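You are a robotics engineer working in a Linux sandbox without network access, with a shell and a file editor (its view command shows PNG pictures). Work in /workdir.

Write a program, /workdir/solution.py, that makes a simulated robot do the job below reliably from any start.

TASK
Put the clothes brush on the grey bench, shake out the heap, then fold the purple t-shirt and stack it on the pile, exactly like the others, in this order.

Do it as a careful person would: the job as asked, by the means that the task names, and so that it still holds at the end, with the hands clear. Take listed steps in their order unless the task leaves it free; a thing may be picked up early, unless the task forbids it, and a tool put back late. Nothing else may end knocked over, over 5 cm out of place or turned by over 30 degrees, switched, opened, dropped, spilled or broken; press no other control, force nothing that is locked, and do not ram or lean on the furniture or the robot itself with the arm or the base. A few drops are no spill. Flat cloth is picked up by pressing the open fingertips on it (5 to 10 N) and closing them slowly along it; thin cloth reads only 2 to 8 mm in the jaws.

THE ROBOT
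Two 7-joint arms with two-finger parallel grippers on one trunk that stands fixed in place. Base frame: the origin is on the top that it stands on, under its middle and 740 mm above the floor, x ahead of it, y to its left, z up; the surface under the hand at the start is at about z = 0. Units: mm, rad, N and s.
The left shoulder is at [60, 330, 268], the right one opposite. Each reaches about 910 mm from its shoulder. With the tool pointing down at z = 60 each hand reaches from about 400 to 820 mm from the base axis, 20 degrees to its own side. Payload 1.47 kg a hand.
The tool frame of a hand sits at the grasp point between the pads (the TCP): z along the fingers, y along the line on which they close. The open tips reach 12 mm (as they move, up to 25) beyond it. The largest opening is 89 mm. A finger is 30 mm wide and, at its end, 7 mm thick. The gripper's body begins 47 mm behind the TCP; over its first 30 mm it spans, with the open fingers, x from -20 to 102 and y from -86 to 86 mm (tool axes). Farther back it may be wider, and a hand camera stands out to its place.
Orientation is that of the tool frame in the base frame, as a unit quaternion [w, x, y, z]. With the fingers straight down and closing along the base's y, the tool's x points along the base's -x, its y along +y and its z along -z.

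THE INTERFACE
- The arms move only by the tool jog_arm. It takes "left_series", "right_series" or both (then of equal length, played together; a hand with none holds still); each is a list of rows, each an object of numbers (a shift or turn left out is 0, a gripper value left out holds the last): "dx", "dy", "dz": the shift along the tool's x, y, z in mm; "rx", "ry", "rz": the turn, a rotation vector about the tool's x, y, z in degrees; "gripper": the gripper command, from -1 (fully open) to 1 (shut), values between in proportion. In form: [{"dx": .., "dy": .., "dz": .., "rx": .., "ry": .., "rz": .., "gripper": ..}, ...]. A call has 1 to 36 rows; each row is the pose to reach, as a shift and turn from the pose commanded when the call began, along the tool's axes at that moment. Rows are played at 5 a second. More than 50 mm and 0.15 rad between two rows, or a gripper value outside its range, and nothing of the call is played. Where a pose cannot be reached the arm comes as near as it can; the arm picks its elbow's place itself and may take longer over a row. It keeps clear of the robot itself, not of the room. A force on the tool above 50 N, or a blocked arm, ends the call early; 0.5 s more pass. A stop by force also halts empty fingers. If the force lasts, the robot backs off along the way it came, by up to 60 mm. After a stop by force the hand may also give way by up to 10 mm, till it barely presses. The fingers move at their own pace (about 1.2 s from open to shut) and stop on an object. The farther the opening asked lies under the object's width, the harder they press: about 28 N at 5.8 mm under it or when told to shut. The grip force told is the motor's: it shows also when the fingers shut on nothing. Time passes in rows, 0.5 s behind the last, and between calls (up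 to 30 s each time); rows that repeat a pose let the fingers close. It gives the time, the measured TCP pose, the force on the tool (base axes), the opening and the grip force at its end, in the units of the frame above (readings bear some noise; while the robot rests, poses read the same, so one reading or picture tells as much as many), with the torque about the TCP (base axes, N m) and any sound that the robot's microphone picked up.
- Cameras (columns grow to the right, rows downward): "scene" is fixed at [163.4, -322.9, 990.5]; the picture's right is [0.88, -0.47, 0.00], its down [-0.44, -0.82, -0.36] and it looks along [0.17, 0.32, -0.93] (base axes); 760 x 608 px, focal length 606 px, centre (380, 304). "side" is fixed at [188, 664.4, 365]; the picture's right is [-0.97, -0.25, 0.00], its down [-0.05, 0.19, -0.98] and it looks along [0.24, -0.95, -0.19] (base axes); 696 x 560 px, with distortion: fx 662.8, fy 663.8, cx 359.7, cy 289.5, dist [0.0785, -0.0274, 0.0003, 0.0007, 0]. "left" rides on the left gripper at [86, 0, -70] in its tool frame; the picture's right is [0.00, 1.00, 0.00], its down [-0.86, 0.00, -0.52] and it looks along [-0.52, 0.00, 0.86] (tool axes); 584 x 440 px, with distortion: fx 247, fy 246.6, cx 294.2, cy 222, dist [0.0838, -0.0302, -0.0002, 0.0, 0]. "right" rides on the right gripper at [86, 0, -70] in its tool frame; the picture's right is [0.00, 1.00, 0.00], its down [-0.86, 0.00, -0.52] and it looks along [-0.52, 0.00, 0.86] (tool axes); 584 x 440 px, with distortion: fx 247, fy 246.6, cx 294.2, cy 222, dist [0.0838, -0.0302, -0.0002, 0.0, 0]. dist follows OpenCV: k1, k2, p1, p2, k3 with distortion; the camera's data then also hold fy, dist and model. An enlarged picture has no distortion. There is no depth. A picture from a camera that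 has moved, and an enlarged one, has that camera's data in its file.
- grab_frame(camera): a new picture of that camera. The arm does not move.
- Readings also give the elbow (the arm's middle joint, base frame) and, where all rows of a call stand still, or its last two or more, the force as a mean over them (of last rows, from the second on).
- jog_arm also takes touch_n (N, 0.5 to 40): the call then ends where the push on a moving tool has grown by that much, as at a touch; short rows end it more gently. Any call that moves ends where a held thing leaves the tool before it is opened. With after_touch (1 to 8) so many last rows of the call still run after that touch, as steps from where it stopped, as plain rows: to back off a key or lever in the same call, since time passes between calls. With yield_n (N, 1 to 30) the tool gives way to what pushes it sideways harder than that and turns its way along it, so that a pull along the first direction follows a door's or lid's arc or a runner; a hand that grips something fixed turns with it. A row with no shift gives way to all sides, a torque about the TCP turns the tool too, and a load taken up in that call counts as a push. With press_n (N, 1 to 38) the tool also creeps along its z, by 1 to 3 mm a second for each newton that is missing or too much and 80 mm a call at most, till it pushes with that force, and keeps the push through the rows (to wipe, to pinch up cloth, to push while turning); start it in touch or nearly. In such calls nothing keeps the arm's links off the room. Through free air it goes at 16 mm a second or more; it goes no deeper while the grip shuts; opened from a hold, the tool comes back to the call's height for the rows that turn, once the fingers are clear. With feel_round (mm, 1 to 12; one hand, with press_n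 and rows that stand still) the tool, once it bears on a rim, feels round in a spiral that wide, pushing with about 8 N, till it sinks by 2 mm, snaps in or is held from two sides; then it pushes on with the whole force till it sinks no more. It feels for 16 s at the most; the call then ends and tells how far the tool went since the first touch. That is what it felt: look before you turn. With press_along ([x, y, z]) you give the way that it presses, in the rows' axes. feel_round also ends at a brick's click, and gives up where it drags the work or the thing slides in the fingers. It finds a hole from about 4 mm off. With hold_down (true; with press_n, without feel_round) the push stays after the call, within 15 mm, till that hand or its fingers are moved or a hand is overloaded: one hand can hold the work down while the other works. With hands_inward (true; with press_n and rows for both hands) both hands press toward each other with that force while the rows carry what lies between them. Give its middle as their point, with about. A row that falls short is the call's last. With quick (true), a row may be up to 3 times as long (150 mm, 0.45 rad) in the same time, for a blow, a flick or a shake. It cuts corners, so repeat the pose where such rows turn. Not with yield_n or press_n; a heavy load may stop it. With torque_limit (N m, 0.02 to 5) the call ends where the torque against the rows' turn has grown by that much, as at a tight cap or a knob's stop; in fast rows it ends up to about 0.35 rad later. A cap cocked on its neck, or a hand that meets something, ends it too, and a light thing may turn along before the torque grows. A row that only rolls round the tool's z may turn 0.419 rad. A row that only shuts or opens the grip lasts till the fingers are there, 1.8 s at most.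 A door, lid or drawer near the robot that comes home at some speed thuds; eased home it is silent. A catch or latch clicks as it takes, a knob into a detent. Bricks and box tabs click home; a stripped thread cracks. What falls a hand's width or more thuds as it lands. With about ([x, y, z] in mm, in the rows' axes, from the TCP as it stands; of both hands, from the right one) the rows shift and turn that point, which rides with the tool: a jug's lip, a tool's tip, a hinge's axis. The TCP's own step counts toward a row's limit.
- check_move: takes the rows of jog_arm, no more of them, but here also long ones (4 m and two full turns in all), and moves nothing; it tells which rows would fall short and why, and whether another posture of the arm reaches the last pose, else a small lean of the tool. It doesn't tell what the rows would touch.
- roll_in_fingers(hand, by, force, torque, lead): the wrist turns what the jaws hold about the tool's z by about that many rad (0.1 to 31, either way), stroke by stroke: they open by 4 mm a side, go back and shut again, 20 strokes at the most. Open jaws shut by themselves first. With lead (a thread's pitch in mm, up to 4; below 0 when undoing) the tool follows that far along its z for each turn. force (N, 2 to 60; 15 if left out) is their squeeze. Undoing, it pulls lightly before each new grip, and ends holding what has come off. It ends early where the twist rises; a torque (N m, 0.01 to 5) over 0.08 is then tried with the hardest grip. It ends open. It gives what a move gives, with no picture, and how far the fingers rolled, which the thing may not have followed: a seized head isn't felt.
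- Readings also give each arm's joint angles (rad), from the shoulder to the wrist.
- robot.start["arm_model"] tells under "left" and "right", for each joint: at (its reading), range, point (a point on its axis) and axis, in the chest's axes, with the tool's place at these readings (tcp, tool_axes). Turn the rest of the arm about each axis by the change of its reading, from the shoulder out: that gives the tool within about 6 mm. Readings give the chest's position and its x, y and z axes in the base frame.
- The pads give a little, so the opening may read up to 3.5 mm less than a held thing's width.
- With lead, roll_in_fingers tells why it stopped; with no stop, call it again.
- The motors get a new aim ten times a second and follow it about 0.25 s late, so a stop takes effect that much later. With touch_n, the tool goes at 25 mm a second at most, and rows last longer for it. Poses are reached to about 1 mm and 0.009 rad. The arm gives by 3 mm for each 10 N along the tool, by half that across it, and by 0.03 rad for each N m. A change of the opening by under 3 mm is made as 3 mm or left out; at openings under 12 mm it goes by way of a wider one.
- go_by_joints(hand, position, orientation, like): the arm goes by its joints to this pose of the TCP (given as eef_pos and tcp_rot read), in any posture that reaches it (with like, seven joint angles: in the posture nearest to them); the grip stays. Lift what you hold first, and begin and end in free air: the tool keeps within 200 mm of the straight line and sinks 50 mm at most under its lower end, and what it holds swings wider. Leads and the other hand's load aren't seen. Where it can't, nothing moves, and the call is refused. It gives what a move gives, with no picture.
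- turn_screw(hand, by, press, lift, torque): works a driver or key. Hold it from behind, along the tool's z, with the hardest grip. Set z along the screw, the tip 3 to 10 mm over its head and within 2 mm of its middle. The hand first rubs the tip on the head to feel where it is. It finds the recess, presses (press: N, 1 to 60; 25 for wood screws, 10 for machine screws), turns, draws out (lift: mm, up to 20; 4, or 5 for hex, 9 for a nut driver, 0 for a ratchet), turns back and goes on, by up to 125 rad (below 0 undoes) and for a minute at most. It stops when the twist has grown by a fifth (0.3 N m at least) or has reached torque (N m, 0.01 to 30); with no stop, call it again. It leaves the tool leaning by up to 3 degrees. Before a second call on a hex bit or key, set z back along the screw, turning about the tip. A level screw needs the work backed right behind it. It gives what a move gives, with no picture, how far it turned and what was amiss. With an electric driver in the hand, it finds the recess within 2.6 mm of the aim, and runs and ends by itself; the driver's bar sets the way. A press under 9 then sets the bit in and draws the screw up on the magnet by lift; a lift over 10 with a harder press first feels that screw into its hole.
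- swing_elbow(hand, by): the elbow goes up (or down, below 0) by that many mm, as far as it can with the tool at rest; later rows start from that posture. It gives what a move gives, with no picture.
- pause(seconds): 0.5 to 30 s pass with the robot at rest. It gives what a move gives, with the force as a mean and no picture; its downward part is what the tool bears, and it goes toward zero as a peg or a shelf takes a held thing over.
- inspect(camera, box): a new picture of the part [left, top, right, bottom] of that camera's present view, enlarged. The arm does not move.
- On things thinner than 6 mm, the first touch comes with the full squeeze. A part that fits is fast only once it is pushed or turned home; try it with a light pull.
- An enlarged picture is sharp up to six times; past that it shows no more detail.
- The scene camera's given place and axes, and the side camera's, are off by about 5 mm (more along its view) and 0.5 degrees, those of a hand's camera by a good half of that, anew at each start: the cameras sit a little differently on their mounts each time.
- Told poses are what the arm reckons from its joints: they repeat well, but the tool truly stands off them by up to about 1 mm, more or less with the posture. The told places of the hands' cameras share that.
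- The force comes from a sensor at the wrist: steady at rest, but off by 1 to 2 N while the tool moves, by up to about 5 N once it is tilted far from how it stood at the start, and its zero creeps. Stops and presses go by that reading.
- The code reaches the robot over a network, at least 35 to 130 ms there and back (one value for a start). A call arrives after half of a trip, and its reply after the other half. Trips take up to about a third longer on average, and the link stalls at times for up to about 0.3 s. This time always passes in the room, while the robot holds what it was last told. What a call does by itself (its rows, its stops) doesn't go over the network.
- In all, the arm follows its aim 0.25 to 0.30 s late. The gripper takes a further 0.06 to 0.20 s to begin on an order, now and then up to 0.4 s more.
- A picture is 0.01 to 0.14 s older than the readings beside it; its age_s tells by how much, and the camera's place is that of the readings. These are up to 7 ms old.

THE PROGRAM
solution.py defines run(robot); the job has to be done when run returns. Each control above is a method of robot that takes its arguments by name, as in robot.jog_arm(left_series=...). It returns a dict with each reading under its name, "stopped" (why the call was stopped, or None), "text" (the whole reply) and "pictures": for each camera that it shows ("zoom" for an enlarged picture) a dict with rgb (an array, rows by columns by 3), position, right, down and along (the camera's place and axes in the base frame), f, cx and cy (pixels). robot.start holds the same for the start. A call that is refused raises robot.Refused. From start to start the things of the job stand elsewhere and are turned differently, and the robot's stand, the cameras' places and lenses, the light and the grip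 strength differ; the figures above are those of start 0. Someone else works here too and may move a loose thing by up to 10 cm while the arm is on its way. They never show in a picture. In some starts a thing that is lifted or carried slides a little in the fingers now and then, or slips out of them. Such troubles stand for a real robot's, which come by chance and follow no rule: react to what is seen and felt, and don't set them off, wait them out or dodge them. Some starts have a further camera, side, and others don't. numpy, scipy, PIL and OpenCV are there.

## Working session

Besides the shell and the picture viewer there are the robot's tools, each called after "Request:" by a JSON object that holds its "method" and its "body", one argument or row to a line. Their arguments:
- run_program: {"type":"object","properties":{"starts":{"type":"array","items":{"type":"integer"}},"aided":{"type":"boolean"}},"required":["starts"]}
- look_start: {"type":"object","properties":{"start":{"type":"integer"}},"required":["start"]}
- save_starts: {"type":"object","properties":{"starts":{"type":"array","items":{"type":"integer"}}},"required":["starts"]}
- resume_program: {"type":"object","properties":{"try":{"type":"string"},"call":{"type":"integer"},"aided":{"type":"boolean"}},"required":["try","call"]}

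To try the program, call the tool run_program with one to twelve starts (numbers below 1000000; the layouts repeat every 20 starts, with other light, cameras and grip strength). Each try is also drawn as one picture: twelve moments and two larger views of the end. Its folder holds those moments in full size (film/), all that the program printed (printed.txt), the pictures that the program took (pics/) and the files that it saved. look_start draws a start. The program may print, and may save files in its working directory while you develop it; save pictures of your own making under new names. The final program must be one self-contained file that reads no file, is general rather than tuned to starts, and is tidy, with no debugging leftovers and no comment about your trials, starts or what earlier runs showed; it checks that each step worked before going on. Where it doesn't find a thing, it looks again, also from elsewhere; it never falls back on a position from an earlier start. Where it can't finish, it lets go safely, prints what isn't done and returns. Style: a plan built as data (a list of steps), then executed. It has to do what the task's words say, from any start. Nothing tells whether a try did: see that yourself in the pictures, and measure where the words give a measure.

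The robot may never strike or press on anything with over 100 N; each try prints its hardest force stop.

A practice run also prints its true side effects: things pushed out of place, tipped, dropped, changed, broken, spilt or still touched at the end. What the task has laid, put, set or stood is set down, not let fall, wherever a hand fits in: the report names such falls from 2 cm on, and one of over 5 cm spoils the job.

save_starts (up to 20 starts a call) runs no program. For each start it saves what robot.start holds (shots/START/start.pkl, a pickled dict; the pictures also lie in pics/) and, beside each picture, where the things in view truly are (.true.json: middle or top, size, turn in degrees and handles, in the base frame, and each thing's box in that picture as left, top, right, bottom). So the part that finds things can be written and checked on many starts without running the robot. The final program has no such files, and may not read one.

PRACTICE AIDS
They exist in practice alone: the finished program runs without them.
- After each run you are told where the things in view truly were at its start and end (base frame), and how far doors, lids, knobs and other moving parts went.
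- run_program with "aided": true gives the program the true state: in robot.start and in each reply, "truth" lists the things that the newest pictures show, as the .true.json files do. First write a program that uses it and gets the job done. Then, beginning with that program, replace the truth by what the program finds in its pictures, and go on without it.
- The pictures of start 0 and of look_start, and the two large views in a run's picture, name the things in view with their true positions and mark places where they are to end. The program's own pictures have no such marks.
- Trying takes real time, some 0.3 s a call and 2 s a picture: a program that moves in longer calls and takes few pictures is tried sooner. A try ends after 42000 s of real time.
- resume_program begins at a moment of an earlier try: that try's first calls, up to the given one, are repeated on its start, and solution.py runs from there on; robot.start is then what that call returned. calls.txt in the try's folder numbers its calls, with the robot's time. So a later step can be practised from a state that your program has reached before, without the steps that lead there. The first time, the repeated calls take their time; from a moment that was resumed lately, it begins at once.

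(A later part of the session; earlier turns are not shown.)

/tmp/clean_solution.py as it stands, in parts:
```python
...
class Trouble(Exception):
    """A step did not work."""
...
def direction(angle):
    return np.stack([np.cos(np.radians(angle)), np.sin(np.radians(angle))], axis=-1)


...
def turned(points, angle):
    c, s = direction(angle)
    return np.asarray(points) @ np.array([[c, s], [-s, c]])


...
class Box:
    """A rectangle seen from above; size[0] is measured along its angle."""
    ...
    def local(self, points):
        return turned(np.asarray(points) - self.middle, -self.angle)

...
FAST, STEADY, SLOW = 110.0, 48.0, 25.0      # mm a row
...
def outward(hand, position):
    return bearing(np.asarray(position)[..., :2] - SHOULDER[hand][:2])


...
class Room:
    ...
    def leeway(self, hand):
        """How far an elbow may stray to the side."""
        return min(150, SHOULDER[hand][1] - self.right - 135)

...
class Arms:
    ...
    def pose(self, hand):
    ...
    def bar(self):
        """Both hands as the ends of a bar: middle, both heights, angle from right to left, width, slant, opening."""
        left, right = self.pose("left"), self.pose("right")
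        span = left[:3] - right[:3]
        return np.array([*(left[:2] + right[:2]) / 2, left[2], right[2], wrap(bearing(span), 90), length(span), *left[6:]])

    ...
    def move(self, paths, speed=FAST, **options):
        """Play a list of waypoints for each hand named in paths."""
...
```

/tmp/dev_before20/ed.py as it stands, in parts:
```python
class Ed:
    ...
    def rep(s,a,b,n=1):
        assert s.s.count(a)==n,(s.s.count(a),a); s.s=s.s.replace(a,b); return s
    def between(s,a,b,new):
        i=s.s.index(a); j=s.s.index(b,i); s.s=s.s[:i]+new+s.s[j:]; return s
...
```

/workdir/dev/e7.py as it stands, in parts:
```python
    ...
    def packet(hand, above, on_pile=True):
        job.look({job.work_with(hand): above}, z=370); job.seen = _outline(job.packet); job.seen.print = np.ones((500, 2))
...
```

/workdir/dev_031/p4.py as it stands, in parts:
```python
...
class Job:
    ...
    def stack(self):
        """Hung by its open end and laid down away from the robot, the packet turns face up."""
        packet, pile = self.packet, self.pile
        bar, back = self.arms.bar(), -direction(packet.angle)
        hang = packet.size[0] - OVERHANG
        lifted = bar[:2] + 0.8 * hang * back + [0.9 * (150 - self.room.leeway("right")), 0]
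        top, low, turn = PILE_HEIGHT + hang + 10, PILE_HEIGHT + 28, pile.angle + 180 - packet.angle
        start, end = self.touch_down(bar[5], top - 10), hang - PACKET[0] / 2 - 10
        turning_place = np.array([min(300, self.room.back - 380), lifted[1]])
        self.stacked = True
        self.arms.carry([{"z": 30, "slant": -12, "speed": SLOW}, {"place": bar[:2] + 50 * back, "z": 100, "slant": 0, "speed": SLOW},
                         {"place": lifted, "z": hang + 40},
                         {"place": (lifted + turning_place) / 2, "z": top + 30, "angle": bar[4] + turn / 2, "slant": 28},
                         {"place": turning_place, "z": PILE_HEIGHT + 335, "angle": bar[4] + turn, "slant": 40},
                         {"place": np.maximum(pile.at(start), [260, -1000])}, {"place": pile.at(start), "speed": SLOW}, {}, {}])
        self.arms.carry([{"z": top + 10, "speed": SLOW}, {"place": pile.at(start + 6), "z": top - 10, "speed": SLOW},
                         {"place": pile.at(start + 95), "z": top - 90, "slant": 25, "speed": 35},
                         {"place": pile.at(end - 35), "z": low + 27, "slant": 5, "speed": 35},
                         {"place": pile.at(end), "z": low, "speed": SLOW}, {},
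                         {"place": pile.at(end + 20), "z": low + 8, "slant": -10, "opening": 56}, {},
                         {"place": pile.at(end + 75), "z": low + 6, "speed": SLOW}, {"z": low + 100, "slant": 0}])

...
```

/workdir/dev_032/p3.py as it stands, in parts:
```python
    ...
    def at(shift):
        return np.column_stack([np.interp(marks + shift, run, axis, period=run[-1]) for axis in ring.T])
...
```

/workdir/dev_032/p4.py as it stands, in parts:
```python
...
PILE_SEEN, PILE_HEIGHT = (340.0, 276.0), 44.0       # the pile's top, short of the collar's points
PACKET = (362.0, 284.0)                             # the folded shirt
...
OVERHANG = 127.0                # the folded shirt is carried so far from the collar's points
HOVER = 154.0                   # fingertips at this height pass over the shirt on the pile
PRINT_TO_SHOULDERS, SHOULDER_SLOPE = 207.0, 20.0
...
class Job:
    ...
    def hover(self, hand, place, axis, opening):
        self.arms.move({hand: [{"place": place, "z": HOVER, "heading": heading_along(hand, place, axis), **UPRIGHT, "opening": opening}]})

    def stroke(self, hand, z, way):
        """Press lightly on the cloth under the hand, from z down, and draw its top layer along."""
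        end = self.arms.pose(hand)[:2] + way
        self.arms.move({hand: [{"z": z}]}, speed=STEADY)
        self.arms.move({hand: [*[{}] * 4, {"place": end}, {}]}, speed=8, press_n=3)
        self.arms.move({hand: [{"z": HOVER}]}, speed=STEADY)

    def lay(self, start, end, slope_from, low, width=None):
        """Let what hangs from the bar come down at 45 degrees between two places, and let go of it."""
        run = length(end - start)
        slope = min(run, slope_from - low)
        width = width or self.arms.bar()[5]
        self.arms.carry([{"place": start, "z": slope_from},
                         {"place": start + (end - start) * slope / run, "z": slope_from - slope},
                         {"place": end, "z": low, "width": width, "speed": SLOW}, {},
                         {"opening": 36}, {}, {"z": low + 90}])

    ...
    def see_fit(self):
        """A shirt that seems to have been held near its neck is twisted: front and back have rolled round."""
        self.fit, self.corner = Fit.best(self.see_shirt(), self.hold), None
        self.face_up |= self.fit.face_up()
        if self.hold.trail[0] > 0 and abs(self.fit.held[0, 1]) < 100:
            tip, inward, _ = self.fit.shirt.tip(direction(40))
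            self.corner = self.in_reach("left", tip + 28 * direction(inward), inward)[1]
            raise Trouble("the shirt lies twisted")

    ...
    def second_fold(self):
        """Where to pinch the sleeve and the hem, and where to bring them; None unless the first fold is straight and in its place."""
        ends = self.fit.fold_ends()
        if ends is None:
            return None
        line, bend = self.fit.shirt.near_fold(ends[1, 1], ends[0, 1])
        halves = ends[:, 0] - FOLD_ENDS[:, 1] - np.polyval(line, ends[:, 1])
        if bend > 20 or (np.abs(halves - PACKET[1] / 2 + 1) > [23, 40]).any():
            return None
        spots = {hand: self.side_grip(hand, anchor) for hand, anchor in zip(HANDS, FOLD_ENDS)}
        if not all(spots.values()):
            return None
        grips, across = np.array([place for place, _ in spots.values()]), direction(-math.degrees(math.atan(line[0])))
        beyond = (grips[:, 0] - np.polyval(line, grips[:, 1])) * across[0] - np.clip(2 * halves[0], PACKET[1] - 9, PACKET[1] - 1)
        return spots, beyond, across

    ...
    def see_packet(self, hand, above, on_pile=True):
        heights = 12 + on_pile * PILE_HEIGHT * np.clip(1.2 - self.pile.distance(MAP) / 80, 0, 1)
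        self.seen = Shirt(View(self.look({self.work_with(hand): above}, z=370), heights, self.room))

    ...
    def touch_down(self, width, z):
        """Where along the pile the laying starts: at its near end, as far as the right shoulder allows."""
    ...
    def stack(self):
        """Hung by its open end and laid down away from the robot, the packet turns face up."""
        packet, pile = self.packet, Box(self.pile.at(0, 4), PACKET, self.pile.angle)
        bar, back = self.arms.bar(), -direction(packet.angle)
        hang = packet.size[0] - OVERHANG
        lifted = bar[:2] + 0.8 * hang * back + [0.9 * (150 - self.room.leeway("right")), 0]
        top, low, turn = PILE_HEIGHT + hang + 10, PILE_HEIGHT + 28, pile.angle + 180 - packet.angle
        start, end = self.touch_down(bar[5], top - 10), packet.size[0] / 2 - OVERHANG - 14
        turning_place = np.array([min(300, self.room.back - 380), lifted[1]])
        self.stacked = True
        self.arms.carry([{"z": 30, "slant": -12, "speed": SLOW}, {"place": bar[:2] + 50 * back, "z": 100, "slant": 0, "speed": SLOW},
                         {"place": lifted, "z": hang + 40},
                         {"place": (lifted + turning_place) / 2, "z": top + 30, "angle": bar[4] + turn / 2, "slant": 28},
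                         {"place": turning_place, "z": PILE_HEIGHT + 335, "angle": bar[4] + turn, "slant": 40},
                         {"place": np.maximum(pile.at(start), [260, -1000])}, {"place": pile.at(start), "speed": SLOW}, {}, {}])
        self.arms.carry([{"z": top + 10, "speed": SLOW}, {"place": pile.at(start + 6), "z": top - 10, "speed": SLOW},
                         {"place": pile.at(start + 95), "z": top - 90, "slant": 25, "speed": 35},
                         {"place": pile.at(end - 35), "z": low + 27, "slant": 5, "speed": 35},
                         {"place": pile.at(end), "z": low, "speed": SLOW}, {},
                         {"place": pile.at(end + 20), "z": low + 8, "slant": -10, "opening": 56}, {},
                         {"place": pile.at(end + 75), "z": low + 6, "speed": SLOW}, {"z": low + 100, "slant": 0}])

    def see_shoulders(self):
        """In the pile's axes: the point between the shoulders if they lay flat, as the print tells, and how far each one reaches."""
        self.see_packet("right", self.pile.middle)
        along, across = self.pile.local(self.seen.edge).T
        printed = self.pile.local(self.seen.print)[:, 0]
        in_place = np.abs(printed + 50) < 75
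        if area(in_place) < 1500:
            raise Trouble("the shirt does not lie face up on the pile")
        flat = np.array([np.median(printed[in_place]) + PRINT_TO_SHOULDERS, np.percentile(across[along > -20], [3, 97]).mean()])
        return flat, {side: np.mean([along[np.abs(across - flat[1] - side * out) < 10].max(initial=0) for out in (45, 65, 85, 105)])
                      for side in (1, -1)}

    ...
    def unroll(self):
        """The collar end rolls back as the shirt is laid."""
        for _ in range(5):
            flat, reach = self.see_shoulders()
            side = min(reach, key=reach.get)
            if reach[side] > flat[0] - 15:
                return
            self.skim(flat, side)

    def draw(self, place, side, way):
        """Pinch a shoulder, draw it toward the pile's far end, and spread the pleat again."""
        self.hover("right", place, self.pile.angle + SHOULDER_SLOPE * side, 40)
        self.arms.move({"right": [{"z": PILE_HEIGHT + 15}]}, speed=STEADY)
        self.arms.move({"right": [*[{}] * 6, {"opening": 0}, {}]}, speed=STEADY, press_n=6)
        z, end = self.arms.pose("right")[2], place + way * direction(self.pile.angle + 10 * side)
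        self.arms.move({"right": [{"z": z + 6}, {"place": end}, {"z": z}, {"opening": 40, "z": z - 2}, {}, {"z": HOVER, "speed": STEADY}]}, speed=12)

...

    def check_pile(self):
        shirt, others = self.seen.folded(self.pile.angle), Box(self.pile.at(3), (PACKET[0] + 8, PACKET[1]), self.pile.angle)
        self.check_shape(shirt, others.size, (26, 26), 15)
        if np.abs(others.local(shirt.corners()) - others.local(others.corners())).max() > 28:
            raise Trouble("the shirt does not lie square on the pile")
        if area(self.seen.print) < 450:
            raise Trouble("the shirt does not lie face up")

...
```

```bash
cd /workdir; cat dev/p3.py; cat dev/e7.py; cat sim/dry.sh; cat dev/mk.sh; cat dev/ed.py
```

```text
# ---------------------------------------------------------------- the shirt
# Places on the shirt are (down from the back of the neck, out from its middle line).

HALF_PATTERN = np.array([(-5, 0), (-17, 72), (2, 90), (44, 203), (154, 367), (276, 285), (255, 243), (664, 240)], float)
PATTERN = np.vstack([HALF_PATTERN, HALF_PATTERN[:0:-1] * [1, -1]])
LANDMARKS = {                   # where to pinch, the way into the cloth there, and how far off a hold may be
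    "hem": ((635, 211), -135, 85), "shoulder": ((66, 190), -22, 85), "sleeve": ((170, 332), -78, 110)}
FOLD_ENDS = np.array([(49.0, 146.0), (638.0, 147.0)])       # where to pinch for a side fold: shoulder and hem
SIDE_GRIPS = {                  # where to take the second side, each with a cost: the nearer to the cuff or corner the better
    "left": np.array([(down, out, 322 - out + abs(down - 146) / 5) for down in range(130, 211, 16) for out in range(226, 323, 12)]),
    "right": np.array([(637, 212, 0), (630, 204, 10), (617, 200, 20), (607, 190, 30)], float)}
PRINT = Box(np.array([208.0, 0.0]), (120.0, 220.0), 0.0)
STEP = 8.0                      # between the points of an outline


def along_outline(line, smooth=0.0):
    """Even points along a closed line, and their outward normals."""
    ring = np.vstack([line, line[:1]])
    run = np.concatenate([[0], np.cumsum(length(np.diff(ring, axis=0)))])
    marks = np.arange(0, run[-1], STEP)

    def at(shift):
        return np.column_stack([np.interp(marks + shift, run, axis, period=run[-1]) for axis in ring.T])
    tangent = at(5 + smooth) - at(-5 - smooth)
    winding = np.sign(cv2.contourArea(line.astype(np.float32), True))
    return at(0), turned(tangent / np.maximum(length(tangent), 1e-6)[:, None], -90 * winding)


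def depth_map(mask):
    """The distance from a mask's edge: above zero inside it, below zero outside."""
    inside, outside = (cv2.distanceTransform(part.astype(np.uint8), cv2.DIST_L2, 5) for part in (mask, ~mask))
    return CELL * (inside - outside)


SEAM, SEAM_NORMALS = along_outline(PATTERN)
PATTERN_DEPTH = depth_map(filled(PATTERN))
FABRIC = MAP[::8, ::8][PATTERN_DEPTH[::8, ::8] > 0]
FABRIC_CELL = (8 * CELL) ** 2


@dataclass
class Placement:
    """Where the flat pattern lies; sign is -1 for a part that lies turned over."""
    origin: np.ndarray
    angle: float
    sign: int = 1

    def turn(self, vectors):
        return turned(np.asarray(vectors) * [1, self.sign], self.angle)

    def place(self, points):
        return self.origin + self.turn(points)

    def on_shirt(self, places):
        return turned(np.asarray(places) - self.origin, -self.angle) * [1, self.sign]


@dataclass
class Hold:
    """How the shirt was last laid: the ends of the held line, as it would lie with no slack."""
    ends: np.ndarray
    trail: np.ndarray           # from that line toward the rest of the shirt
    slack: float                # how far short of that line the hands let go

    def depth(self, places):
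        return (np.asarray(places) - self.ends[0]) @ self.trail

    def mirrored(self, places):
        return places - 2 * self.depth(places)[..., None] * self.trail

    def flap(self, main):
        """The placement of what hung on the other side of the line."""
        return Placement(self.mirrored(main.origin), 2 * bearing(self.trail) + 180 - main.angle, -main.sign)


class Shirt:
    """The shirt as a view shows it."""

    def __init__(self, view):
        lines = outlines(closed(opened(view.mask("shirt"), 6), 12))
        if not lines or area(filled(lines[0])) < 6000:
            raise Trouble("the purple t-shirt is not in sight")
        self.view = view
        self.mask = filled(lines[0])
        self.depth = depth_map(self.mask)
        self.points = MAP[::2, ::2][self.mask[::2, ::2]]
        edge, normals = along_outline(lines[0], smooth=4)
        true_edge = ~value_at(grown(~view.seen, 10), edge)
        self.hidden = STEP * np.count_nonzero(~true_edge)
        self.edge, self.normals = edge[true_edge], normals[true_edge]
        self.tree = cKDTree(np.hstack([self.edge, 25 * self.normals]))
        self.print = self.printed()

    def tip(self, toward):
        """The farthest point in a direction, the way into the cloth from there, and the area around it."""
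        reach = self.points @ toward
        tip = self.points[reach > reach.max() - 4].mean(axis=0)
        near = self.points[length(self.points - tip) < 60]
        return tip, bearing(near.mean(axis=0) - tip), len(near) * (2 * CELL) ** 2

    def inside(self, place, depth):
        """The point nearest to a place that lies so deep within the outline."""
        deep = self.points[value_at(self.depth, self.points) >= min(depth, self.depth.max() - 5)]
        return deep[np.argmin(length(deep - place))]

    def near_fold(self, low, high):
        """The edge toward the robot between two values of y, as a line x(y), and how far it bends."""
        x, y = self.edge[(self.normals[:, 0] < -0.8) & (self.edge[:, 1] > low) & (self.edge[:, 1] < high)].T
        if len(x) < 30:
            return np.zeros(2), math.inf
        line = np.polyfit(y, x, 1)
        return line, np.abs(np.polyval(line, y) - x).max()

    def bulge(self, width):
        """Where the far edge stands out most, and how far beyond the rest of it or a given width."""
        x, y = self.edge.T
        widths = x - np.polyval(self.near_fold(y.min() + 40, y.max() - 70)[0], y)
        widest = (widths > widths.max() - 10) & (np.abs(y - y[np.argmax(widths)]) < 110)
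        return self.edge[widest].mean(axis=0), widths[widest].mean() - min(np.median(widths[self.normals[:, 0] > 0.8]), width)

    def folded(self, near_angle):
        """The rectangle round the folded shirt, along the line midway between its sides."""
        box = box_round(self.edge, near_angle)
        local, outward_across = box.local(self.edge), self.normals @ direction(box.angle + 90)
        sides = [local[(side * outward_across > 0.85) & (side * local[:, 1] > box.size[1] / 4)] for side in (1, -1)]
        if min(map(len, sides)) < 12:
            raise Trouble("the folded shirt has no straight sides")
        angle = box.angle + math.degrees(np.mean([np.polyfit(*side.T, 1)[0] for side in sides]))
        low, high = np.percentile(turned(self.edge, -angle), [1, 99], axis=0)
        return Box(turned((low + high) / 2, angle), tuple(high - low), angle)

    def printed(self):
        """The places of the dark print, which is on the front."""
        light = cv2.GaussianBlur(self.view.light, (0, 0), 1.0)
        around = cv2.morphologyEx(np.where(self.mask, light, -9).astype(np.float32), cv2.MORPH_CLOSE, disc(70))
        blue = cv2.GaussianBlur(self.view.tint[..., 1], (0, 0), 1.5)
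        dark = (around - light > 0.27) & (blue < 0.85 * np.median(blue[self.mask]))
        return MAP[opened(dark & (self.depth > 5) & self.view.seen, 18)]

    def gaps(self, placement):
        """How far each point of the pattern's edge is from a like piece of outline, and from which."""
        return self.tree.query(np.hstack([placement.place(SEAM), 25 * placement.turn(SEAM_NORMALS)]))

    def settle(self, placement, weights, scales=(30, 22, 16, 12, 10, 10)):
        """Draw the weighted part of the pattern's edge onto the outline."""
        for scale in scales:
            gap, index = self.gaps(placement)
            weight = weights * np.exp(-(gap / scale) ** 2 / 2)
            points, normals = placement.place(SEAM), self.normals[index]
            centre = np.average(points, axis=0, weights=weights + 1e-9)
            slopes = np.column_stack([normals, (turned(points - centre, 90) * normals).sum(axis=1) / 200])
            errors = ((self.edge[index] - points) * normals).sum(axis=1)
            shift = np.linalg.solve((slopes.T * weight) @ slopes + np.eye(3), (slopes.T * weight) @ errors)
            angle = math.degrees(shift[2] / 200)
            placement = Placement(centre + shift[:2] + turned(placement.origin - centre, angle),
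                                  placement.angle + angle, placement.sign)
        return placement

    def guesses(self, count=48):
        """Placements for which many pieces of the outline vote."""
        found = []
        for angle in range(0, 360, 4):
            outer, inner = np.nonzero(self.normals @ turned(SEAM_NORMALS, angle).T > 0.96)
            origins = self.edge[outer] - turned(SEAM, angle)[inner]
            votes, xs, ys = np.histogram2d(*origins.T, bins=[np.arange(-400, 1200, 12), np.arange(-1200, 1400, 12)])
            votes = cv2.GaussianBlur(votes, (0, 0), 1.0)
            rows, columns = np.nonzero(votes == cv2.dilate(votes, np.ones((7, 7))))
            for peak in np.argsort(-votes[rows, columns])[:4]:
                found.append((votes[rows[peak], columns[peak]], Placement(np.array([xs[rows[peak]], ys[columns[peak]]]) + 6.0, angle)))
        chosen = []
        for _, guess in sorted(found, key=lambda item: -item[0]):
            if len(chosen) < count and all(length(guess.place(FOLD_ENDS) - other.place(FOLD_ENDS)).max() > 60 for other in chosen):
                chosen.append(guess)
        return chosen


class Fit:
    """The pattern, folded along the line by which it was held, laid over the shirt's outline."""

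    def __init__(self, shirt, hold, guess):
        self.shirt, self.hold = shirt, hold
        self.main = shirt.settle(guess, self.flat(guess))
        self.flap = shirt.settle(hold.flap(self.main), self.flat(hold.flap(self.main)), scales=(25, 18, 12, 10))
        self.main, self.flap = sorted((self.main, self.flap), key=lambda part: -np.sum(hold.depth(part.place(FABRIC)) > 0))
        self.held = self.main.on_shirt(hold.ends)
        matched = np.zeros(len(shirt.edge))
        missing, covered = 0.0, np.zeros(len(shirt.points[::16]), bool)
        for part in (self.main, self.flap):
            gap, index = shirt.gaps(part)
            np.maximum.at(matched, index, self.flat(part) * np.exp(-(gap / 9) ** 2 / 2))
            fabric = part.place(FABRIC)
            fabric = fabric[(hold.depth(fabric) > hold.slack + 30) & value_at(shirt.view.seen, fabric)]
            missing += np.clip(-value_at(shirt.depth, fabric) / 25, 0, 1).sum() * FABRIC_CELL
            covered |= value_at(PATTERN_DEPTH, part.on_shirt(shirt.points[::16])) > -12
        extra = np.count_nonzero(~covered & (hold.depth(shirt.points[::16]) > 2 * hold.slack + 30)) * FABRIC_CELL
        inset = value_at(PATTERN_DEPTH, self.held)
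        astray = np.maximum(np.abs(inset - 20) - 35, 0).sum()
        misprinted = np.all([PRINT.distance(part.on_shirt(shirt.print)) > 25 for part in (self.main, self.flap)], axis=0)
        misprinted &= hold.depth(shirt.print) > 2 * hold.slack + 30
        self.score = STEP * matched.sum() - (missing / 2 + extra) / 80 - 3 * astray - area(misprinted) / 10

    @classmethod
    def best(cls, shirt, hold):
        return max((cls(shirt, hold, guess) for guess in shirt.guesses()), key=lambda fit: fit.score)

    def flat(self, part):
        """Which points of the pattern's edge lie clear of the held line in this part."""
        return (self.hold.depth(part.place(SEAM)) > self.hold.slack + 15).astype(float)

    def locate(self, point, spread=130, share=0.55):
        """The placement around a point of the shirt, if the outline bears it out there."""
        part = self.main if self.hold.depth(self.main.place(point)) > 0 else self.flap
        away = length(SEAM - point)
        local = self.shirt.settle(part, self.flat(part) * np.exp(-(away / spread) ** 2 / 2))
        borne_out = np.mean(self.shirt.gaps(local)[0][away < 80] < 15) > share
        return local if borne_out and value_at(self.shirt.depth, local.place(point)) > 10 else None

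    def spots(self):
        """The landmarks that can be pinched: (name, side) -> place, way into the cloth, and doubt."""
        spots = {}
        for (name, (point, inward, tolerance)), side in itertools.product(LANDMARKS.items(), (1, -1)):
            point = np.multiply(point, [1, side])
            off = length(self.held - point)
            if off.min() < tolerance:
                end = self.hold.ends[np.argmin(off)] + self.hold.slack * self.hold.trail
                place = self.shirt.inside(end, 16)
                near = self.shirt.points[length(self.shirt.points - place) < 70]
                spots[name, side] = place, bearing(near.mean(axis=0) - place), off.min() / 100
            elif local := self.locate(point):
                other = self.flap if local.sign == self.main.sign else self.main
                overlap = value_at(PATTERN_DEPTH, other.on_shirt(local.place(point))) > -10
                around = self.flat(local) * (length(SEAM - point) < 160)
                astray = np.average(self.shirt.gaps(local)[0] > 15, weights=around + 1e-9)
                spots[name, side] = local.place(point), bearing(local.turn(direction(inward * side))), overlap + 3 * astray
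        return spots

    def free_side(self):
        """The side of the shirt away from the held line, if that line runs down the other side."""
        side = -np.sign(self.held[:, 1].mean())
        lengthwise = abs(self.hold.trail @ direction(self.main.angle)) < 0.4
        return side if lengthwise and -side * self.held[:, 1].mean() > 90 else None

    def neck(self):
        """The middle of the notch between the collar's points, which slides aside while the shirt hangs."""
        edge = self.main.on_shirt(self.shirt.edge)
        edge = edge[(np.abs(edge) < [90, 210]).all(axis=1)]
        notches = [(0.0, 0.0)]
        for one, other in itertools.permutations(edge, 2):
            if 135 < other[1] - one[1] < 180:
                share = (edge[:, 1] - one[1]) / (other[1] - one[1])
                below = edge[:, 0] - one[0] - share * (other[0] - one[0])
                parts = [below[np.abs(share - middle) < half] for middle, half in ((-0.2, 0.1), (0.5, 0.4), (1.2, 0.1))]
                if all(len(part) and part.mean() > 3 for part in parts):
                    notches.append((parts[1].mean() - abs(other[0] - one[0]) / 6, (one[1] + other[1]) / 2))
        return self.main.place([0, max(notches)[1]])

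    def fold_ends(self):
        """The shoulder and hem ends of the free side's fold line, if the shirt lies spread with its hem to the right."""
        side = self.free_side()
        if not side:
            return None
        points = FOLD_ENDS * [1, side]
        parts = [self.locate(point, spread=170, share=0.42) for point in points]
        if not all(parts):
            return None
        ends = np.array([part.place(point) for part, point in zip(parts, points)])
        from_neck = (ends[0] - self.neck()) @ self.main.turn([0, side])
        ends[0] = self.shirt.inside(ends[0] + np.clip(FOLD_ENDS[0, 1] - from_neck, -35, 85) * parts[0].turn([0.37, side]), 22)
        return ends if -55 < ends[0, 1] - ends[1, 1] - length(points[1] - points[0]) < 40 else None

    def face_up(self):
        return area(PRINT.distance(self.main.on_shirt(self.shirt.print)) < 20) > 450

import types
_gap = Arms.gap
def _outline(box):
    line = np.array([box.at(*p) for p in ([box.size[0]/2 - 30, box.size[1]/2], [box.size[0]/2, 72], [box.size[0]/2, -72], [box.size[0]/2 - 30, -box.size[1]/2], [-box.size[0]/2, -box.size[1]/2], [-box.size[0]/2, box.size[1]/2])])
    return types.SimpleNamespace(folded=lambda a: box, edge=along_outline(line)[0], print=np.zeros((500, 2)) + 1)
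def discard(job):
    job.pinch_edge()
    job.arms.move({'left': [dict(place=[300, min(job.room.left, 500)], z=800, heading=0), dict(place=[60, max(min(job.room.left + 260, 960), 640)], z=700, heading=90), {}, dict(opening=89), {}, {}]})
    Arms.gap = lambda self, hand: max(_gap(self, hand), 3)
    job.rest(*HANDS)
    Job.see_shirt = lambda self, z=5, heaped=False: self.look({hand: np.array([self.room.back - 220, self.hem_y + 335]) + [0, SIDE[hand] * 190] for hand in HANDS}, heading=0) and _outline(self.strip)
    Job.check_shape = lambda *a: None
    x0 = np.clip(job.room.back - 455, 180, 265); log('x0', x0, 'hem_y', job.hem_y)
    job.strip = Box(np.array([x0 - 12 + 142, job.hem_y + 337]), (675, 284), 90.0)
def first(job):
    job.rest('right'); job.shake_and_trail(740, 160, 140); job.shake_and_trail(840, 300, 0)
    job.see_shirt(); x = job.strip.middle[0] + 150
    job.pinch_line(np.array([[x, job.hem_y + 600], [x, job.hem_y + 25]]))
    job.arms.carry([{"z": 100}, {"place": [HANG_X + 40, job.hem_y + 320], "z": 580, "angle": 90, "width": 570}, {}], speed=80)
    job.lay_toward(); job.see_shirt()
def second(job):
    x = job.strip.middle[0]; spots = {h: job.side_spot(h, SIDE_GRIPS[h]) for h in HANDS}
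    job.second_fold = lambda: (spots, np.array([s[0][0] for s in spots.values()]) - x - 142, np.array([1.0, 0]))
    Arms.gap = lambda self, hand: max(_gap(self, hand), 3.6); job.fold_second_side()
    for y in (480, 40):
        job.see_shirt(); job.hover(job.work_with('left'), np.array([x + 125, job.hem_y + y]), 0, 50); job.stroke('left', 11, [-55, 0])
    job.see_shirt()
def _side_spot(job, hand, points):
    P = [np.array([job.strip.middle[0] + o, job.hem_y + 652 - d]) for d, o, _ in points]
    return min((job.easiest(hand, p, 90)[0] + points[k, 2], k, (p, job.easiest(hand, p, 90)[1])) for k, p in enumerate(P))[2]
Job.side_spot = _side_spot
def hem(job):
    job.seen = _outline(job.strip)
    def collar(angle):
        [job.picture(h) for h in HANDS]; return job.arms.bar()[:2] + 240 * direction(angle)
    job.see_collar = collar
    def packet(hand, above, on_pile=True):
        job.look({job.work_with(hand): above}, z=370); job.seen = _outline(job.packet); job.seen.print = np.ones((500, 2))
    job.see_packet = packet
    job.take_hem(); job.fold_hem_over(); job.check_packet()
def stack(job):
    job.take_packet(); job.stack(); job.see_packet('right', job.pile.middle)
    for c in ([200, 15], [165, -15]):
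        for side in (1, -1):
            job.skim(np.array(c), side); job.draw(job.pile.at(c[0] - 45, c[1] + 92 * side), side, 28)
        job.see_packet('right', job.pile.middle)
    job.pinch({'right': (job.pile.at(90, 90), 0)}, top=59); lane = np.array([370, min(job.hem_y + 360, 300)])
    job.arms.move({"right": [{"z": 340}, {"place": lane, "z": 300, "heading": 45}, {"z": 50}, {"opening": 60}, {}, {"z": 220}]}, speed=70)
def _soft(f):
    def g(job):
        try: f(job)
        except (Trouble, job.robot.Refused) as t: log('!!!!! DRY', f.__name__, repr(t)); job.let_go(); job.rest(*HANDS)
    return g
_new = [Step(f.__name__, _soft(f)) for f in (discard, first, second, hem, stack)]
for _s in _new: _step(_s)
PLAN[3:16] = _new
Arms.carry = _carry
_shot = lambda job, tag: None
#!/bin/bash
cd /workdir; EXTRA=/workdir/dev/e7.py sim/par.sh "lim=260" "$@" | sed 's/ \[.* t \([0-9]*\) pics [0-9]* swings \([0-9]*\) [0-9]*s/ t\1 u\2/' | sed "s/'[^']*discard': ([^)]*),\? \?//g" | cut -c1-420; grep -h '!!!' $(for s in "$@"; do echo /tmp/mk/$s/log.txt; done) | cut -c1-200
#!/bin/bash
cd /workdir/dev; cat "$@" > ../solution.py; python3 -m py_compile ../solution.py
class Ed:
    def __init__(s,f): s.f=f; s.s=open(f).read()
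    def rep(s,a,b,n=1):
        assert s.s.count(a)==n,(s.s.count(a),a); s.s=s.s.replace(a,b); return s
    def between(s,a,b,new):
        i=s.s.index(a); j=s.s.index(b,i); s.s=s.s[:i]+new+s.s[j:]; return s
    def __enter__(s): return s
    def __exit__(s,t,*a):
        if not t: open(s.f,'w').write(s.s)
```

```bash
cd /workdir/dev; cat > /tmp/f1.py <<'EOF'
from ed import Ed
with Ed('p4.py') as e:
    e.between('    def stroke(self', '    def lay(self', '''    def stroke(self, hand, z, way, force=3, settle=4):
        """Press lightly on the cloth under the hand, sinking from z for so many rows, and draw its top layer along."""
        end = self.arms.pose(hand)[:2] + way
        self.arms.move({hand: [{"z": z}]}, speed=STEADY)
        self.arms.move({hand: [*[{}] * settle, {"place": end}, {}]}, speed=8, press_n=force)
        self.arms.move({hand: [{"z": HOVER}]}, speed=STEADY)

''')
    e.rep('packet, pile = self.packet, Box(self.pile.at(0, 4), PACKET, self.pile.angle)', 'packet, pile = self.packet, self.pile')
    e.rep('''        start, end = self.touch_down(bar[5], top - 10), packet.size[0] / 2 - OVERHANG - 14
''', '''        start = self.touch_down(bar[5], top - 10)
        end = max(packet.size[0] / 2 - OVERHANG - 18, start + LAYING_RUN)
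''')
    e.rep('''HOVER = 154.0 ''', '''LAYING_RUN = 230.0              # on a shorter way its lowest layer would buckle as it is laid on the pile
HOVER = 154.0 ''')
    e.rep('''        self.see_packet("right", self.pile.middle)
        along, across''', '''        cramped = 150 - self.room.leeway("right")
        self.see_packet("right", self.pile.middle + 1.3 * cramped * direction(outward("right", self.pile.middle)))
        along, across''')
    e.rep('if reach[side] > flat[0] - 15:', 'if reach[side] > min(flat[0] - 15, 150):')
    e.between('    def draw(self', '    def check_pile(self', '''    def draw(self, way):
        """Pinch the shoulder under the right hand, draw it along, and spread the pleat again."""
        end = self.arms.pose("right")[:2] + way
        self.arms.move({"right": [{"z": PILE_HEIGHT + 15}]}, speed=STEADY)
        self.arms.move({"right": [*[{}] * 6, {"opening": 0}, {}]}, speed=STEADY, press_n=6)
        z = self.arms.pose("right")[2]
        self.arms.move({"right": [{"z": z + 6}, {"place": end}, {"z": z}, {"opening": 40, "z": z - 2}, {}, {"z": HOVER, "speed": STEADY}]}, speed=12)

    def advance(self, shoulder, side, lack, aside):
        """Bring a shoulder, given in the pile's axes, toward the far end: by a pinch if much is lacking, else by a stroke."""
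        axis = self.pile.angle + SHOULDER_SLOPE * side
        if lack > 14:
            self.hover("right", self.pile.at(*shoulder - [30, 0]), axis, 40)
            self.draw(turned([min(lack + 4, 28), aside], self.pile.angle))
        else:
            self.hover("right", self.pile.at(*shoulder - [45, 0]), axis, 40)
            self.stroke("right", PILE_HEIGHT + 15, turned([22, aside], self.pile.angle), force=5, settle=13)

    def smooth(self):
        """Draw the shoulders in turn, till they are even and the shirt is as long as those on the pile."""
        for tolerance in (7, 7, 8, 8, 10, 14, 18, 24):
            flat, reach = self.see_shoulders()
            along, across = self.pile.local(self.seen.edge).T
            goal = np.clip(max(reach.values()), 174 + np.clip(np.percentile(along, 3) + 180, -20, 14) / 2, 190)
            side = min(reach, key=reach.get)
            if reach[side] > goal - tolerance:
                return
            middle = np.percentile(across[along > reach[side] - 26], [0, 100]).mean()
            aside = np.clip(flat[1] / 2 - middle + 3 * side, -10, 10)
            self.advance(np.array([reach[side], middle + 90 * side]), side, goal - reach[side], aside)
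        raise Trouble("the shoulders do not come to lie even")

''')
    e.rep('np.clip(2 * halves[0], PACKET[1] - 9, PACKET[1] - 1)', 'np.clip(2 * halves[0], PACKET[1] - 6, PACKET[1] - 1)')
    e.rep('abs(self.fit.held[0, 1]) < 100', 'abs(self.fit.held[0, 1]) < 95')
with Ed('p3.py') as e:
    e.rep('[(49.0, 146.0), (638.0, 147.0)]', '[(47.0, 139.0), (638.0, 141.0)]')
EOF
PYTHONPATH=. python3 /tmp/f1.py; grep -n "150 - self.room.leeway" p4.py; grep -h "see_shoulders (" ../runs/032_start*/log.txt | head -70
```

```text
595:        turn = np.array([max(start[0], 325 + 0.1 * pull + 0.7 * (150 - self.room.leeway("right"))), start[1] + 50 - pull])
645:        lifted = bar[:2] + 0.8 * hang * back + [0.9 * (150 - self.room.leeway("right")), 0]
665:        cramped = 150 - self.room.leeway("right")
 473.4 > see_shoulders () 
 485.6 < see_shoulders ([147.0, 1.9], {1: 114.7, -1: 112.6})
 491.2 > see_shoulders () 
 493.9 < see_shoulders ([147.6, 1.9], {1: 114.8, -1: 125.0})
 499.5 > see_shoulders () 
 502.9 < see_shoulders ([147.5, 2.2], {1: 144.6, -1: 151.8})
 502.9 > see_shoulders () 
 506.1 < see_shoulders ([147.9, 1.9], {1: 143.0, -1: 151.8})
 518.3 > see_shoulders () 
 521.9 < see_shoulders ([161.7, 0.7], {1: 163.3, -1: 157.8})
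 532.1 > see_shoulders () 
 535.0 < see_shoulders ([168.8, -0.6], {1: 162.9, -1: 165.0})
 546.7 > see_shoulders () 
 550.3 < see_shoulders ([176.3, 1.4], {1: 174.9, -1: 164.4})
 565.5 > see_shoulders () 
 569.3 < see_shoulders ([191.9, 0.4], {1: 174.9, -1: 179.8})
 607.8 > see_shoulders () 
 617.4 < see_shoulders ([144.7, 10.1], {1: 101.7, -1: 101.5})
 623.0 > see_shoulders () 
 626.3 < see_shoulders ([144.8, 5.3], {1: 101.0, -1: 117.0})
 632.9 > see_shoulders () 
 635.7 < see_shoulders ([145.1, 4.4], {1: 121.7, -1: 142.0})
 642.1 > see_shoulders () 
 645.6 < see_shoulders ([145.1, 7.0], {1: 135.1, -1: 142.1})
 645.6 > see_shoulders () 
 649.6 < see_shoulders ([145.3, 6.9], {1: 134.6, -1: 141.8})
 665.7 > see_shoulders () 
 669.2 < see_shoulders ([164.0, 8.4], {1: 156.3, -1: 149.9})
 678.8 > see_shoulders () 
 682.8 < see_shoulders ([169.6, 8.9], {1: 157.5, -1: 162.9})
 698.7 > see_shoulders () 
 701.6 < see_shoulders ([180.4, 9.6], {1: 168.4, -1: 163.2})
 711.4 > see_shoulders () 
 714.4 < see_shoulders ([185.2, 9.6], {1: 169.5, -1: 168.4})
 718.6 > see_shoulders () 
 721.0 < see_shoulders ([185.0, 9.5], {1: 168.3, -1: 168.0})
 728.1 > see_shoulders () 
 731.5 < see_shoulders ([184.6, 9.5], {1: 169.3, -1: 167.9})
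 737.8 > see_shoulders () 
 741.1 < see_shoulders ([185.2, 9.5], {1: 169.2, -1: 167.9})
 748.3 > see_shoulders () 
 751.0 < see_shoulders ([185.0, 9.5], {1: 169.1, -1: 169.0})
 756.5 > see_shoulders () 
 759.2 < see_shoulders ([184.6, 10.0], {1: 168.7, -1: 168.3})
 765.2 > see_shoulders () 
 769.1 < see_shoulders ([184.7, 10.1], {1: 167.5, -1: 169.8})
 784.8 > see_shoulders () 
 787.6 < see_shoulders ([188.9, 8.6], {1: 176.9, -1: 170.7})
 453.7 > see_shoulders () 
 464.9 < see_shoulders ([133.9, 10.1], {1: 102.3, -1: 104.1})
 470.9 > see_shoulders () 
 473.7 < see_shoulders ([134.5, 10.0], {1: 144.4, -1: 147.5})
 473.7 > see_shoulders () 
 477.0 < see_shoulders ([134.5, 10.2], {1: 144.5, -1: 146.6})
 486.1 > see_shoulders () 
 489.7 < see_shoulders ([140.1, 10.0], {1: 155.6, -1: 147.6})
 507.3 > see_shoulders () 
 511.0 < see_shoulders ([156.9, 9.8], {1: 157.9, -1: 173.7})
 523.3 > see_shoulders () 
 526.5 < see_shoulders ([168.6, 10.6], {1: 169.0, -1: 175.5})
 539.8 > see_shoulders () 
 542.6 < see_shoulders ([173.0, 11.2], {1: 178.7, -1: 182.7})
 448.3 > see_shoulders () 
 456.3 < see_shoulders ([136.9, 2.3], {1: 101.4, -1: 107.5})
 462.8 > see_shoulders () 
 465.3 < see_shoulders ([136.6, 2.4], {1: 145.0, -1: 144.9})
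 465.3 > see_shoulders () 
 468.4 < see_shoulders ([137.0, 2.5], {1: 144.5, -1: 145.0})
 481.2 > see_shoulders () 
 484.0 < see_shoulders ([149.0, 3.0], {1: 161.6, -1: 149.5})
```

```bash
cd /workdir; for s in 121 122 123 124 125 131 132 133 134 135 136 137; do echo == $s; grep -h "see_shoulders (\|DRAW\|> skim\|===== \(unroll\|smooth\|check the pile\)" runs/032_start$s/log.txt | grep -v '> see' | cut -c1-90 | head -24; done 2>/dev/null | head -150; cat dev/load.py; cat dev/neck.py | head -30
```

```text
== 121
 473.4 ===== unroll the collar real 124 min
 485.6 < see_shoulders ([147.0, 1.9], {1: 114.7, -1: 112.6})
 485.6 > skim ([147.0, 1.9], -1) 
 493.9 < see_shoulders ([147.6, 1.9], {1: 114.8, -1: 125.0})
 493.9 > skim ([147.6, 1.9], 1) 
 502.9 < see_shoulders ([147.5, 2.2], {1: 144.6, -1: 151.8})
 502.9 ===== smooth the shoulders real 128 min
 506.1 < see_shoulders ([147.9, 1.9], {1: 143.0, -1: 151.8})
 506.1 DRAW draw [113.0, 93.9] 1 28
 521.9 < see_shoulders ([161.7, 0.7], {1: 163.3, -1: 157.8})
 521.9 DRAW _draw_stroke [127.8, -91.3] -1 19.3
 535.0 < see_shoulders ([168.8, -0.6], {1: 162.9, -1: 165.0})
 535.0 DRAW draw [132.9, 91.4] 1 14.8
 550.3 < see_shoulders ([176.3, 1.4], {1: 174.9, -1: 164.4})
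 550.3 DRAW _draw_along [134.4, -90.6] -1 16.1
 569.3 < see_shoulders ([191.9, 0.4], {1: 174.9, -1: 179.8})
 569.3 ===== check the pile real 149 min
== 122
 607.8 ===== unroll the collar real 149 min
 617.4 < see_shoulders ([144.7, 10.1], {1: 101.7, -1: 101.5})
 617.4 > skim ([144.7, 10.1], -1) 
 626.3 < see_shoulders ([144.8, 5.3], {1: 101.0, -1: 117.0})
 626.3 > skim ([144.8, 5.3], 1) 
 635.7 < see_shoulders ([145.1, 4.4], {1: 121.7, -1: 142.0})
 635.7 > skim ([145.1, 4.4], 1) 
 645.6 < see_shoulders ([145.1, 7.0], {1: 135.1, -1: 142.1})
 645.6 ===== smooth the shoulders real 154 min
 649.6 < see_shoulders ([145.3, 6.9], {1: 134.6, -1: 141.8})
 649.6 DRAW draw [104.6, 98.9] 1 28
 669.2 < see_shoulders ([164.0, 8.4], {1: 156.3, -1: 149.9})
 669.2 DRAW _draw_stroke [119.9, -83.6] -1 24.7
 682.8 < see_shoulders ([169.6, 8.9], {1: 157.5, -1: 162.9})
 682.8 DRAW draw [127.5, 100.9] 1 17.9
 701.6 < see_shoulders ([180.4, 9.6], {1: 168.4, -1: 163.2})
 701.6 DRAW _draw_along [133.2, -82.4] -1 15.4
 714.4 < see_shoulders ([185.2, 9.6], {1: 169.5, -1: 168.4})
 714.4 ===== check the pile real 171 min
 718.6 ===== unroll the collar real 171 min
 721.0 < see_shoulders ([185.0, 9.5], {1: 168.3, -1: 168.0})
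 721.0 > skim ([185.0, 9.5], -1) 
 731.5 < see_shoulders ([184.6, 9.5], {1: 169.3, -1: 167.9})
 731.5 > skim ([184.6, 9.5], -1) 
== 123
 453.7 ===== unroll the collar real 101 min
 464.9 < see_shoulders ([133.9, 10.1], {1: 102.3, -1: 104.1})
 464.9 > skim ([133.9, 10.1], 1) 
 473.7 < see_shoulders ([134.5, 10.0], {1: 144.4, -1: 147.5})
 473.7 ===== smooth the shoulders real 103 min
 477.0 < see_shoulders ([134.5, 10.2], {1: 144.5, -1: 146.6})
 477.0 DRAW _draw_stroke [114.5, 102.2] 1 28
 489.7 < see_shoulders ([140.1, 10.0], {1: 155.6, -1: 147.6})
 489.7 DRAW draw [117.6, -82.0] -1 28
 511.0 < see_shoulders ([156.9, 9.8], {1: 157.9, -1: 173.7})
 511.0 DRAW _draw_along [127.9, 101.8] 1 24.2
 526.5 < see_shoulders ([168.6, 10.6], {1: 169.0, -1: 175.5})
 526.5 DRAW draw [139.0, 102.6] 1 14.9
 542.6 < see_shoulders ([173.0, 11.2], {1: 178.7, -1: 182.7})
 542.6 ===== check the pile real 123 min
== 124
== 125
 448.3 ===== unroll the collar real 104 min
 456.3 < see_shoulders ([136.9, 2.3], {1: 101.4, -1: 107.5})
 456.3 > skim ([136.9, 2.3], 1) 
 465.3 < see_shoulders ([136.6, 2.4], {1: 145.0, -1: 144.9})
 465.3 ===== smooth the shoulders real 105 min
 468.4 < see_shoulders ([137.0, 2.5], {1: 144.5, -1: 145.0})
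 468.4 DRAW draw [114.5, 94.5] 1 25.8
 484.0 < see_shoulders ([149.0, 3.0], {1: 161.6, -1: 149.5})
 484.0 DRAW _draw_along [119.5, -89.0] -1 21.2
 499.0 < see_shoulders ([163.1, 1.2], {1: 164.7, -1: 168.6})
 499.0 ===== check the pile real 113 min
== 131
 486.5 ===== unroll the collar real 115 min
 494.3 < see_shoulders ([126.6, 1.5], {1: 98.1, -1: 108.3})
 494.3 > skim ([126.6, 1.5], 1) 
 503.0 < see_shoulders ([129.5, 3.0], {1: 134.0, -1: 132.5})
 503.0 ===== smooth the shoulders real 118 min
 506.2 < see_shoulders ([130.6, 3.4], {1: 133.4, -1: 133.3})
 506.2 DRAW _draw_along [103.3, -88.6] -1 28
 526.6 < see_shoulders ([147.6, 3.1], {1: 138.3, -1: 154.1})
 526.6 DRAW draw [108.3, 95.1] 1 28
 546.1 < see_shoulders ([154.0, 1.8], {1: 156.7, -1: 155.8})
 546.1 DRAW _draw_stroke [125.8, -90.2] -1 18.5
 557.8 < see_shoulders ([162.9, 2.4], {1: 157.0, -1: 166.9})
 557.8 DRAW draw [127.0, 94.4] 1 18.8
 574.2 < see_shoulders ([167.2, -1.1], {1: 125.1, -1: 170.1})
 574.2 DRAW _draw_along [95.1, 90.9] 1 28
 594.0 < see_shoulders ([182.2, 0.9], {1: 88.3, -1: 177.4})
 594.0 DRAW draw [58.3, 92.9] 1 28
 616.2 < see_shoulders ([200.1, 2.6], {1: 91.9, -1: 179.9})
 616.2 DRAW _draw_stroke [61.9, 94.6] 1 28
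 632.2 ===== unroll the collar real 161 min
 638.7 < see_shoulders ([208.8, 5.1], {1: 93.7, -1: 179.5})
 638.7 > skim ([208.8, 5.1], 1) 
 650.3 < see_shoulders ([209.0, 4.9], {1: 94.1, -1: 180.8})
 650.3 > skim ([209.0, 4.9], 1) 
== 132
 545.6 ===== unroll the collar real 139 min
 558.6 < see_shoulders ([145.0, 8.1], {1: 123.5, -1: 117.8})
 558.6 > skim ([145.0, 8.1], -1) 
 567.0 < see_shoulders ([158.2, 6.9], {1: 124.2, -1: 156.6})
 567.0 > skim ([158.2, 6.9], 1) 
 576.9 < see_shoulders ([164.2, 5.8], {1: 151.1, -1: 162.7})
 576.9 ===== smooth the shoulders real 143 min
 580.9 < see_shoulders ([164.3, 6.4], {1: 150.9, -1: 164.1})
 580.9 DRAW draw [120.9, 98.4] 1 28
 600.9 < see_shoulders ([176.4, 8.6], {1: 164.9, -1: 165.6})
 600.9 DRAW _draw_stroke [134.9, 100.6] 1 17.7
 614.2 < see_shoulders ([180.1, 9.8], {1: 175.3, -1: 166.7})
 614.2 DRAW draw [136.7, -82.2] -1 16.4
 631.2 < see_shoulders ([187.0, 9.4], {1: 186.1, -1: 183.7})
 631.2 ===== check the pile real 158 min
== 133
 765.4 ===== unroll the collar real 183 min
 773.1 < see_shoulders ([149.5, 12.5], {1: 119.9, -1: 105.4})
 773.1 > skim ([149.5, 12.5], -1) 
 781.6 < see_shoulders ([149.8, 7.8], {1: 119.6, -1: 120.7})
 781.6 > skim ([149.8, 7.8], 1) 
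 790.1 < see_shoulders ([151.2, 7.5], {1: 139.0, -1: 146.0})
 790.1 ===== smooth the shoulders real 186 min
 793.5 < see_shoulders ([151.2, 8.2], {1: 140.7, -1: 145.0})
 793.5 DRAW _draw_stroke [110.7, 100.2] 1 28
 807.8 < see_shoulders ([156.5, 8.5], {1: 157.1, -1: 147.9})
 807.8 DRAW draw [117.9, -83.5] -1 26.5
 823.5 < see_shoulders ([171.4, 7.2], {1: 156.5, -1: 169.3})
 823.5 DRAW _draw_along [126.5, 99.2] 1 23.6
 843.7 < see_shoulders ([182.4, 9.9], {1: 165.8, -1: 169.4})
 843.7 DRAW draw [135.8, 101.9] 1 14.9
== 134
 497.3 ===== unroll the collar real 126 min
 511.4 < see_shoulders ([140.8, 3.7], {1: 111.4, -1: 101.6})
 511.4 > skim ([140.8, 3.7], -1) 
 520.5 < see_shoulders ([140.4, -0.9], {1: 114.2, -1: 140.4})
 520.5 > skim ([140.4, -0.9], 1) 
 529.2 < see_shoulders ([144.5, 0.5], {1: 149.1, -1: 148.5})
 529.2 ===== smooth the shoulders real 130 min
 533.3 < see_shoulders ([144.1, 0.4], {1: 148.6, -1: 149.4})
 533.3 DRAW draw [118.6, 92.4] 1 23.3
 548.0 < see_shoulders ([159.7, 2.1], {1: 166.3, -1: 151.7})
 548.0 DRAW _draw_along [121.7, -89.9] -1 22.2
 563.4 < see_shoulders ([169.2, 2.5], {1: 166.6, -1: 165.4})
 563.4 ===== check the pile real 140 min
== 135
 522.6 ===== unroll the collar real 109 min
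 531.2 < see_shoulders ([127.7, 9.1], {1: 110.8, -1: 123.8})
 531.2 > skim ([127.7, 9.1], 1) 
 540.0 < see_shoulders ([130.6, 15.9], {1: 123.1, -1: 130.8})
 540.0 ===== smooth the shoulders real 111 min
 543.7 < see_shoulders ([131.0, 15.0], {1: 123.4, -1: 129.8})
import sys,glob,time,os,pickle; sys.path.insert(0,'/workdir/dev')
for _f in ('p1','p2','p3','p4'):
    if os.path.exists(f'/workdir/dev/{_f}.py'): exec(compile(open(f'/workdir/dev/{_f}.py').read(),f'/workdir/dev/{_f}.py','exec'))
import geo
def rgb(v):
    c=np.exp(np.dstack([v.light+v.tint[...,1],v.light,v.light+v.tint[...,0]]))*140*v.seen[...,None]
    return np.clip(c,0,255).astype('u1')
def up(im): return np.ascontiguousarray(im[::-1,::-1])
def line(im,pts,col,close=True): cv2.polylines(im,[to_cells(pts)],close,col,1)
def sheet(ims,cols,scale=1,out='/tmp/m.png'):
    ims=list(ims)+[np.zeros_like(ims[0])]*(-len(ims)%cols)
    m=np.vstack([np.hstack(ims[i:i+cols]) for i in range(0,len(ims),cols)]); cv2.imwrite(out,cv2.resize(m,None,fx=scale,fy=scale,interpolation=cv2.INTER_AREA))
import sys,re,glob,ast,numpy as np
def loc(box,p):
    m,s,a=box; a=np.radians(a); d=np.array(p[:2])-m; return np.array([d@[np.cos(a),np.sin(a)], d@[-np.sin(a),np.cos(a)]])
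for run in sys.argv[1:]:
  for d in sorted(glob.glob(f'/workdir/runs/{run}_start*')):
    v=None; step=''; out=[]; prev=None; first=[]
    for l in open(d+'/log.txt'):
        if '=====' in l:
            step=l.split('=====')[1].split(' real')[0].strip()
            if step.startswith('shake') and out: print(d[-3:],*out); out=[]
        if 'TRUE {' in l: v=ast.literal_eval(re.sub(r'(\w+):',r'"\1":',l.split('TRUE ')[1]))
        if ' FIT ' in l: prev=re.search(r'held (\[\[.*?\]\])',l)[1]
        if '> check_shape' in l and v:
            box=ast.literal_eval(re.search(r'Box(\(.*?\), \S+\))',l)[1])
            if step.startswith('tidy'):
                c=np.array([loc(box,p) for p in v['corners']]); f=np.sort(c[c[:,0]>0,1]); n=loc(box,v['neck'])[1]; h=np.sort(c[c[:,0]<0,1])
                out.append(f"held {np.array(ast.literal_eval(prev))[:,1].round()} strip W{box[1][1]:.0f} neck {-n:.0f} first {f[-1]-n:.0f} second {n-f[0]:.0f} hemW {h[-1]-h[0]:.0f}|")
            elif 'folded' in step: out.append(f"packet W{box[1][1]:.0f} neck {-loc(box,v['neck'])[1]:.0f}|")
            else: out.append(f"W{box[1][1]:.0f}")
        if '< see_shoulders' in l and step.startswith('smooth') and len(out)<9:
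            out.append(f"{v['neck'][1]:.0f}/{float(re.search(r', (\S+)\]',l)[1]):.0f}")
    print(d[-3:],*out)
```

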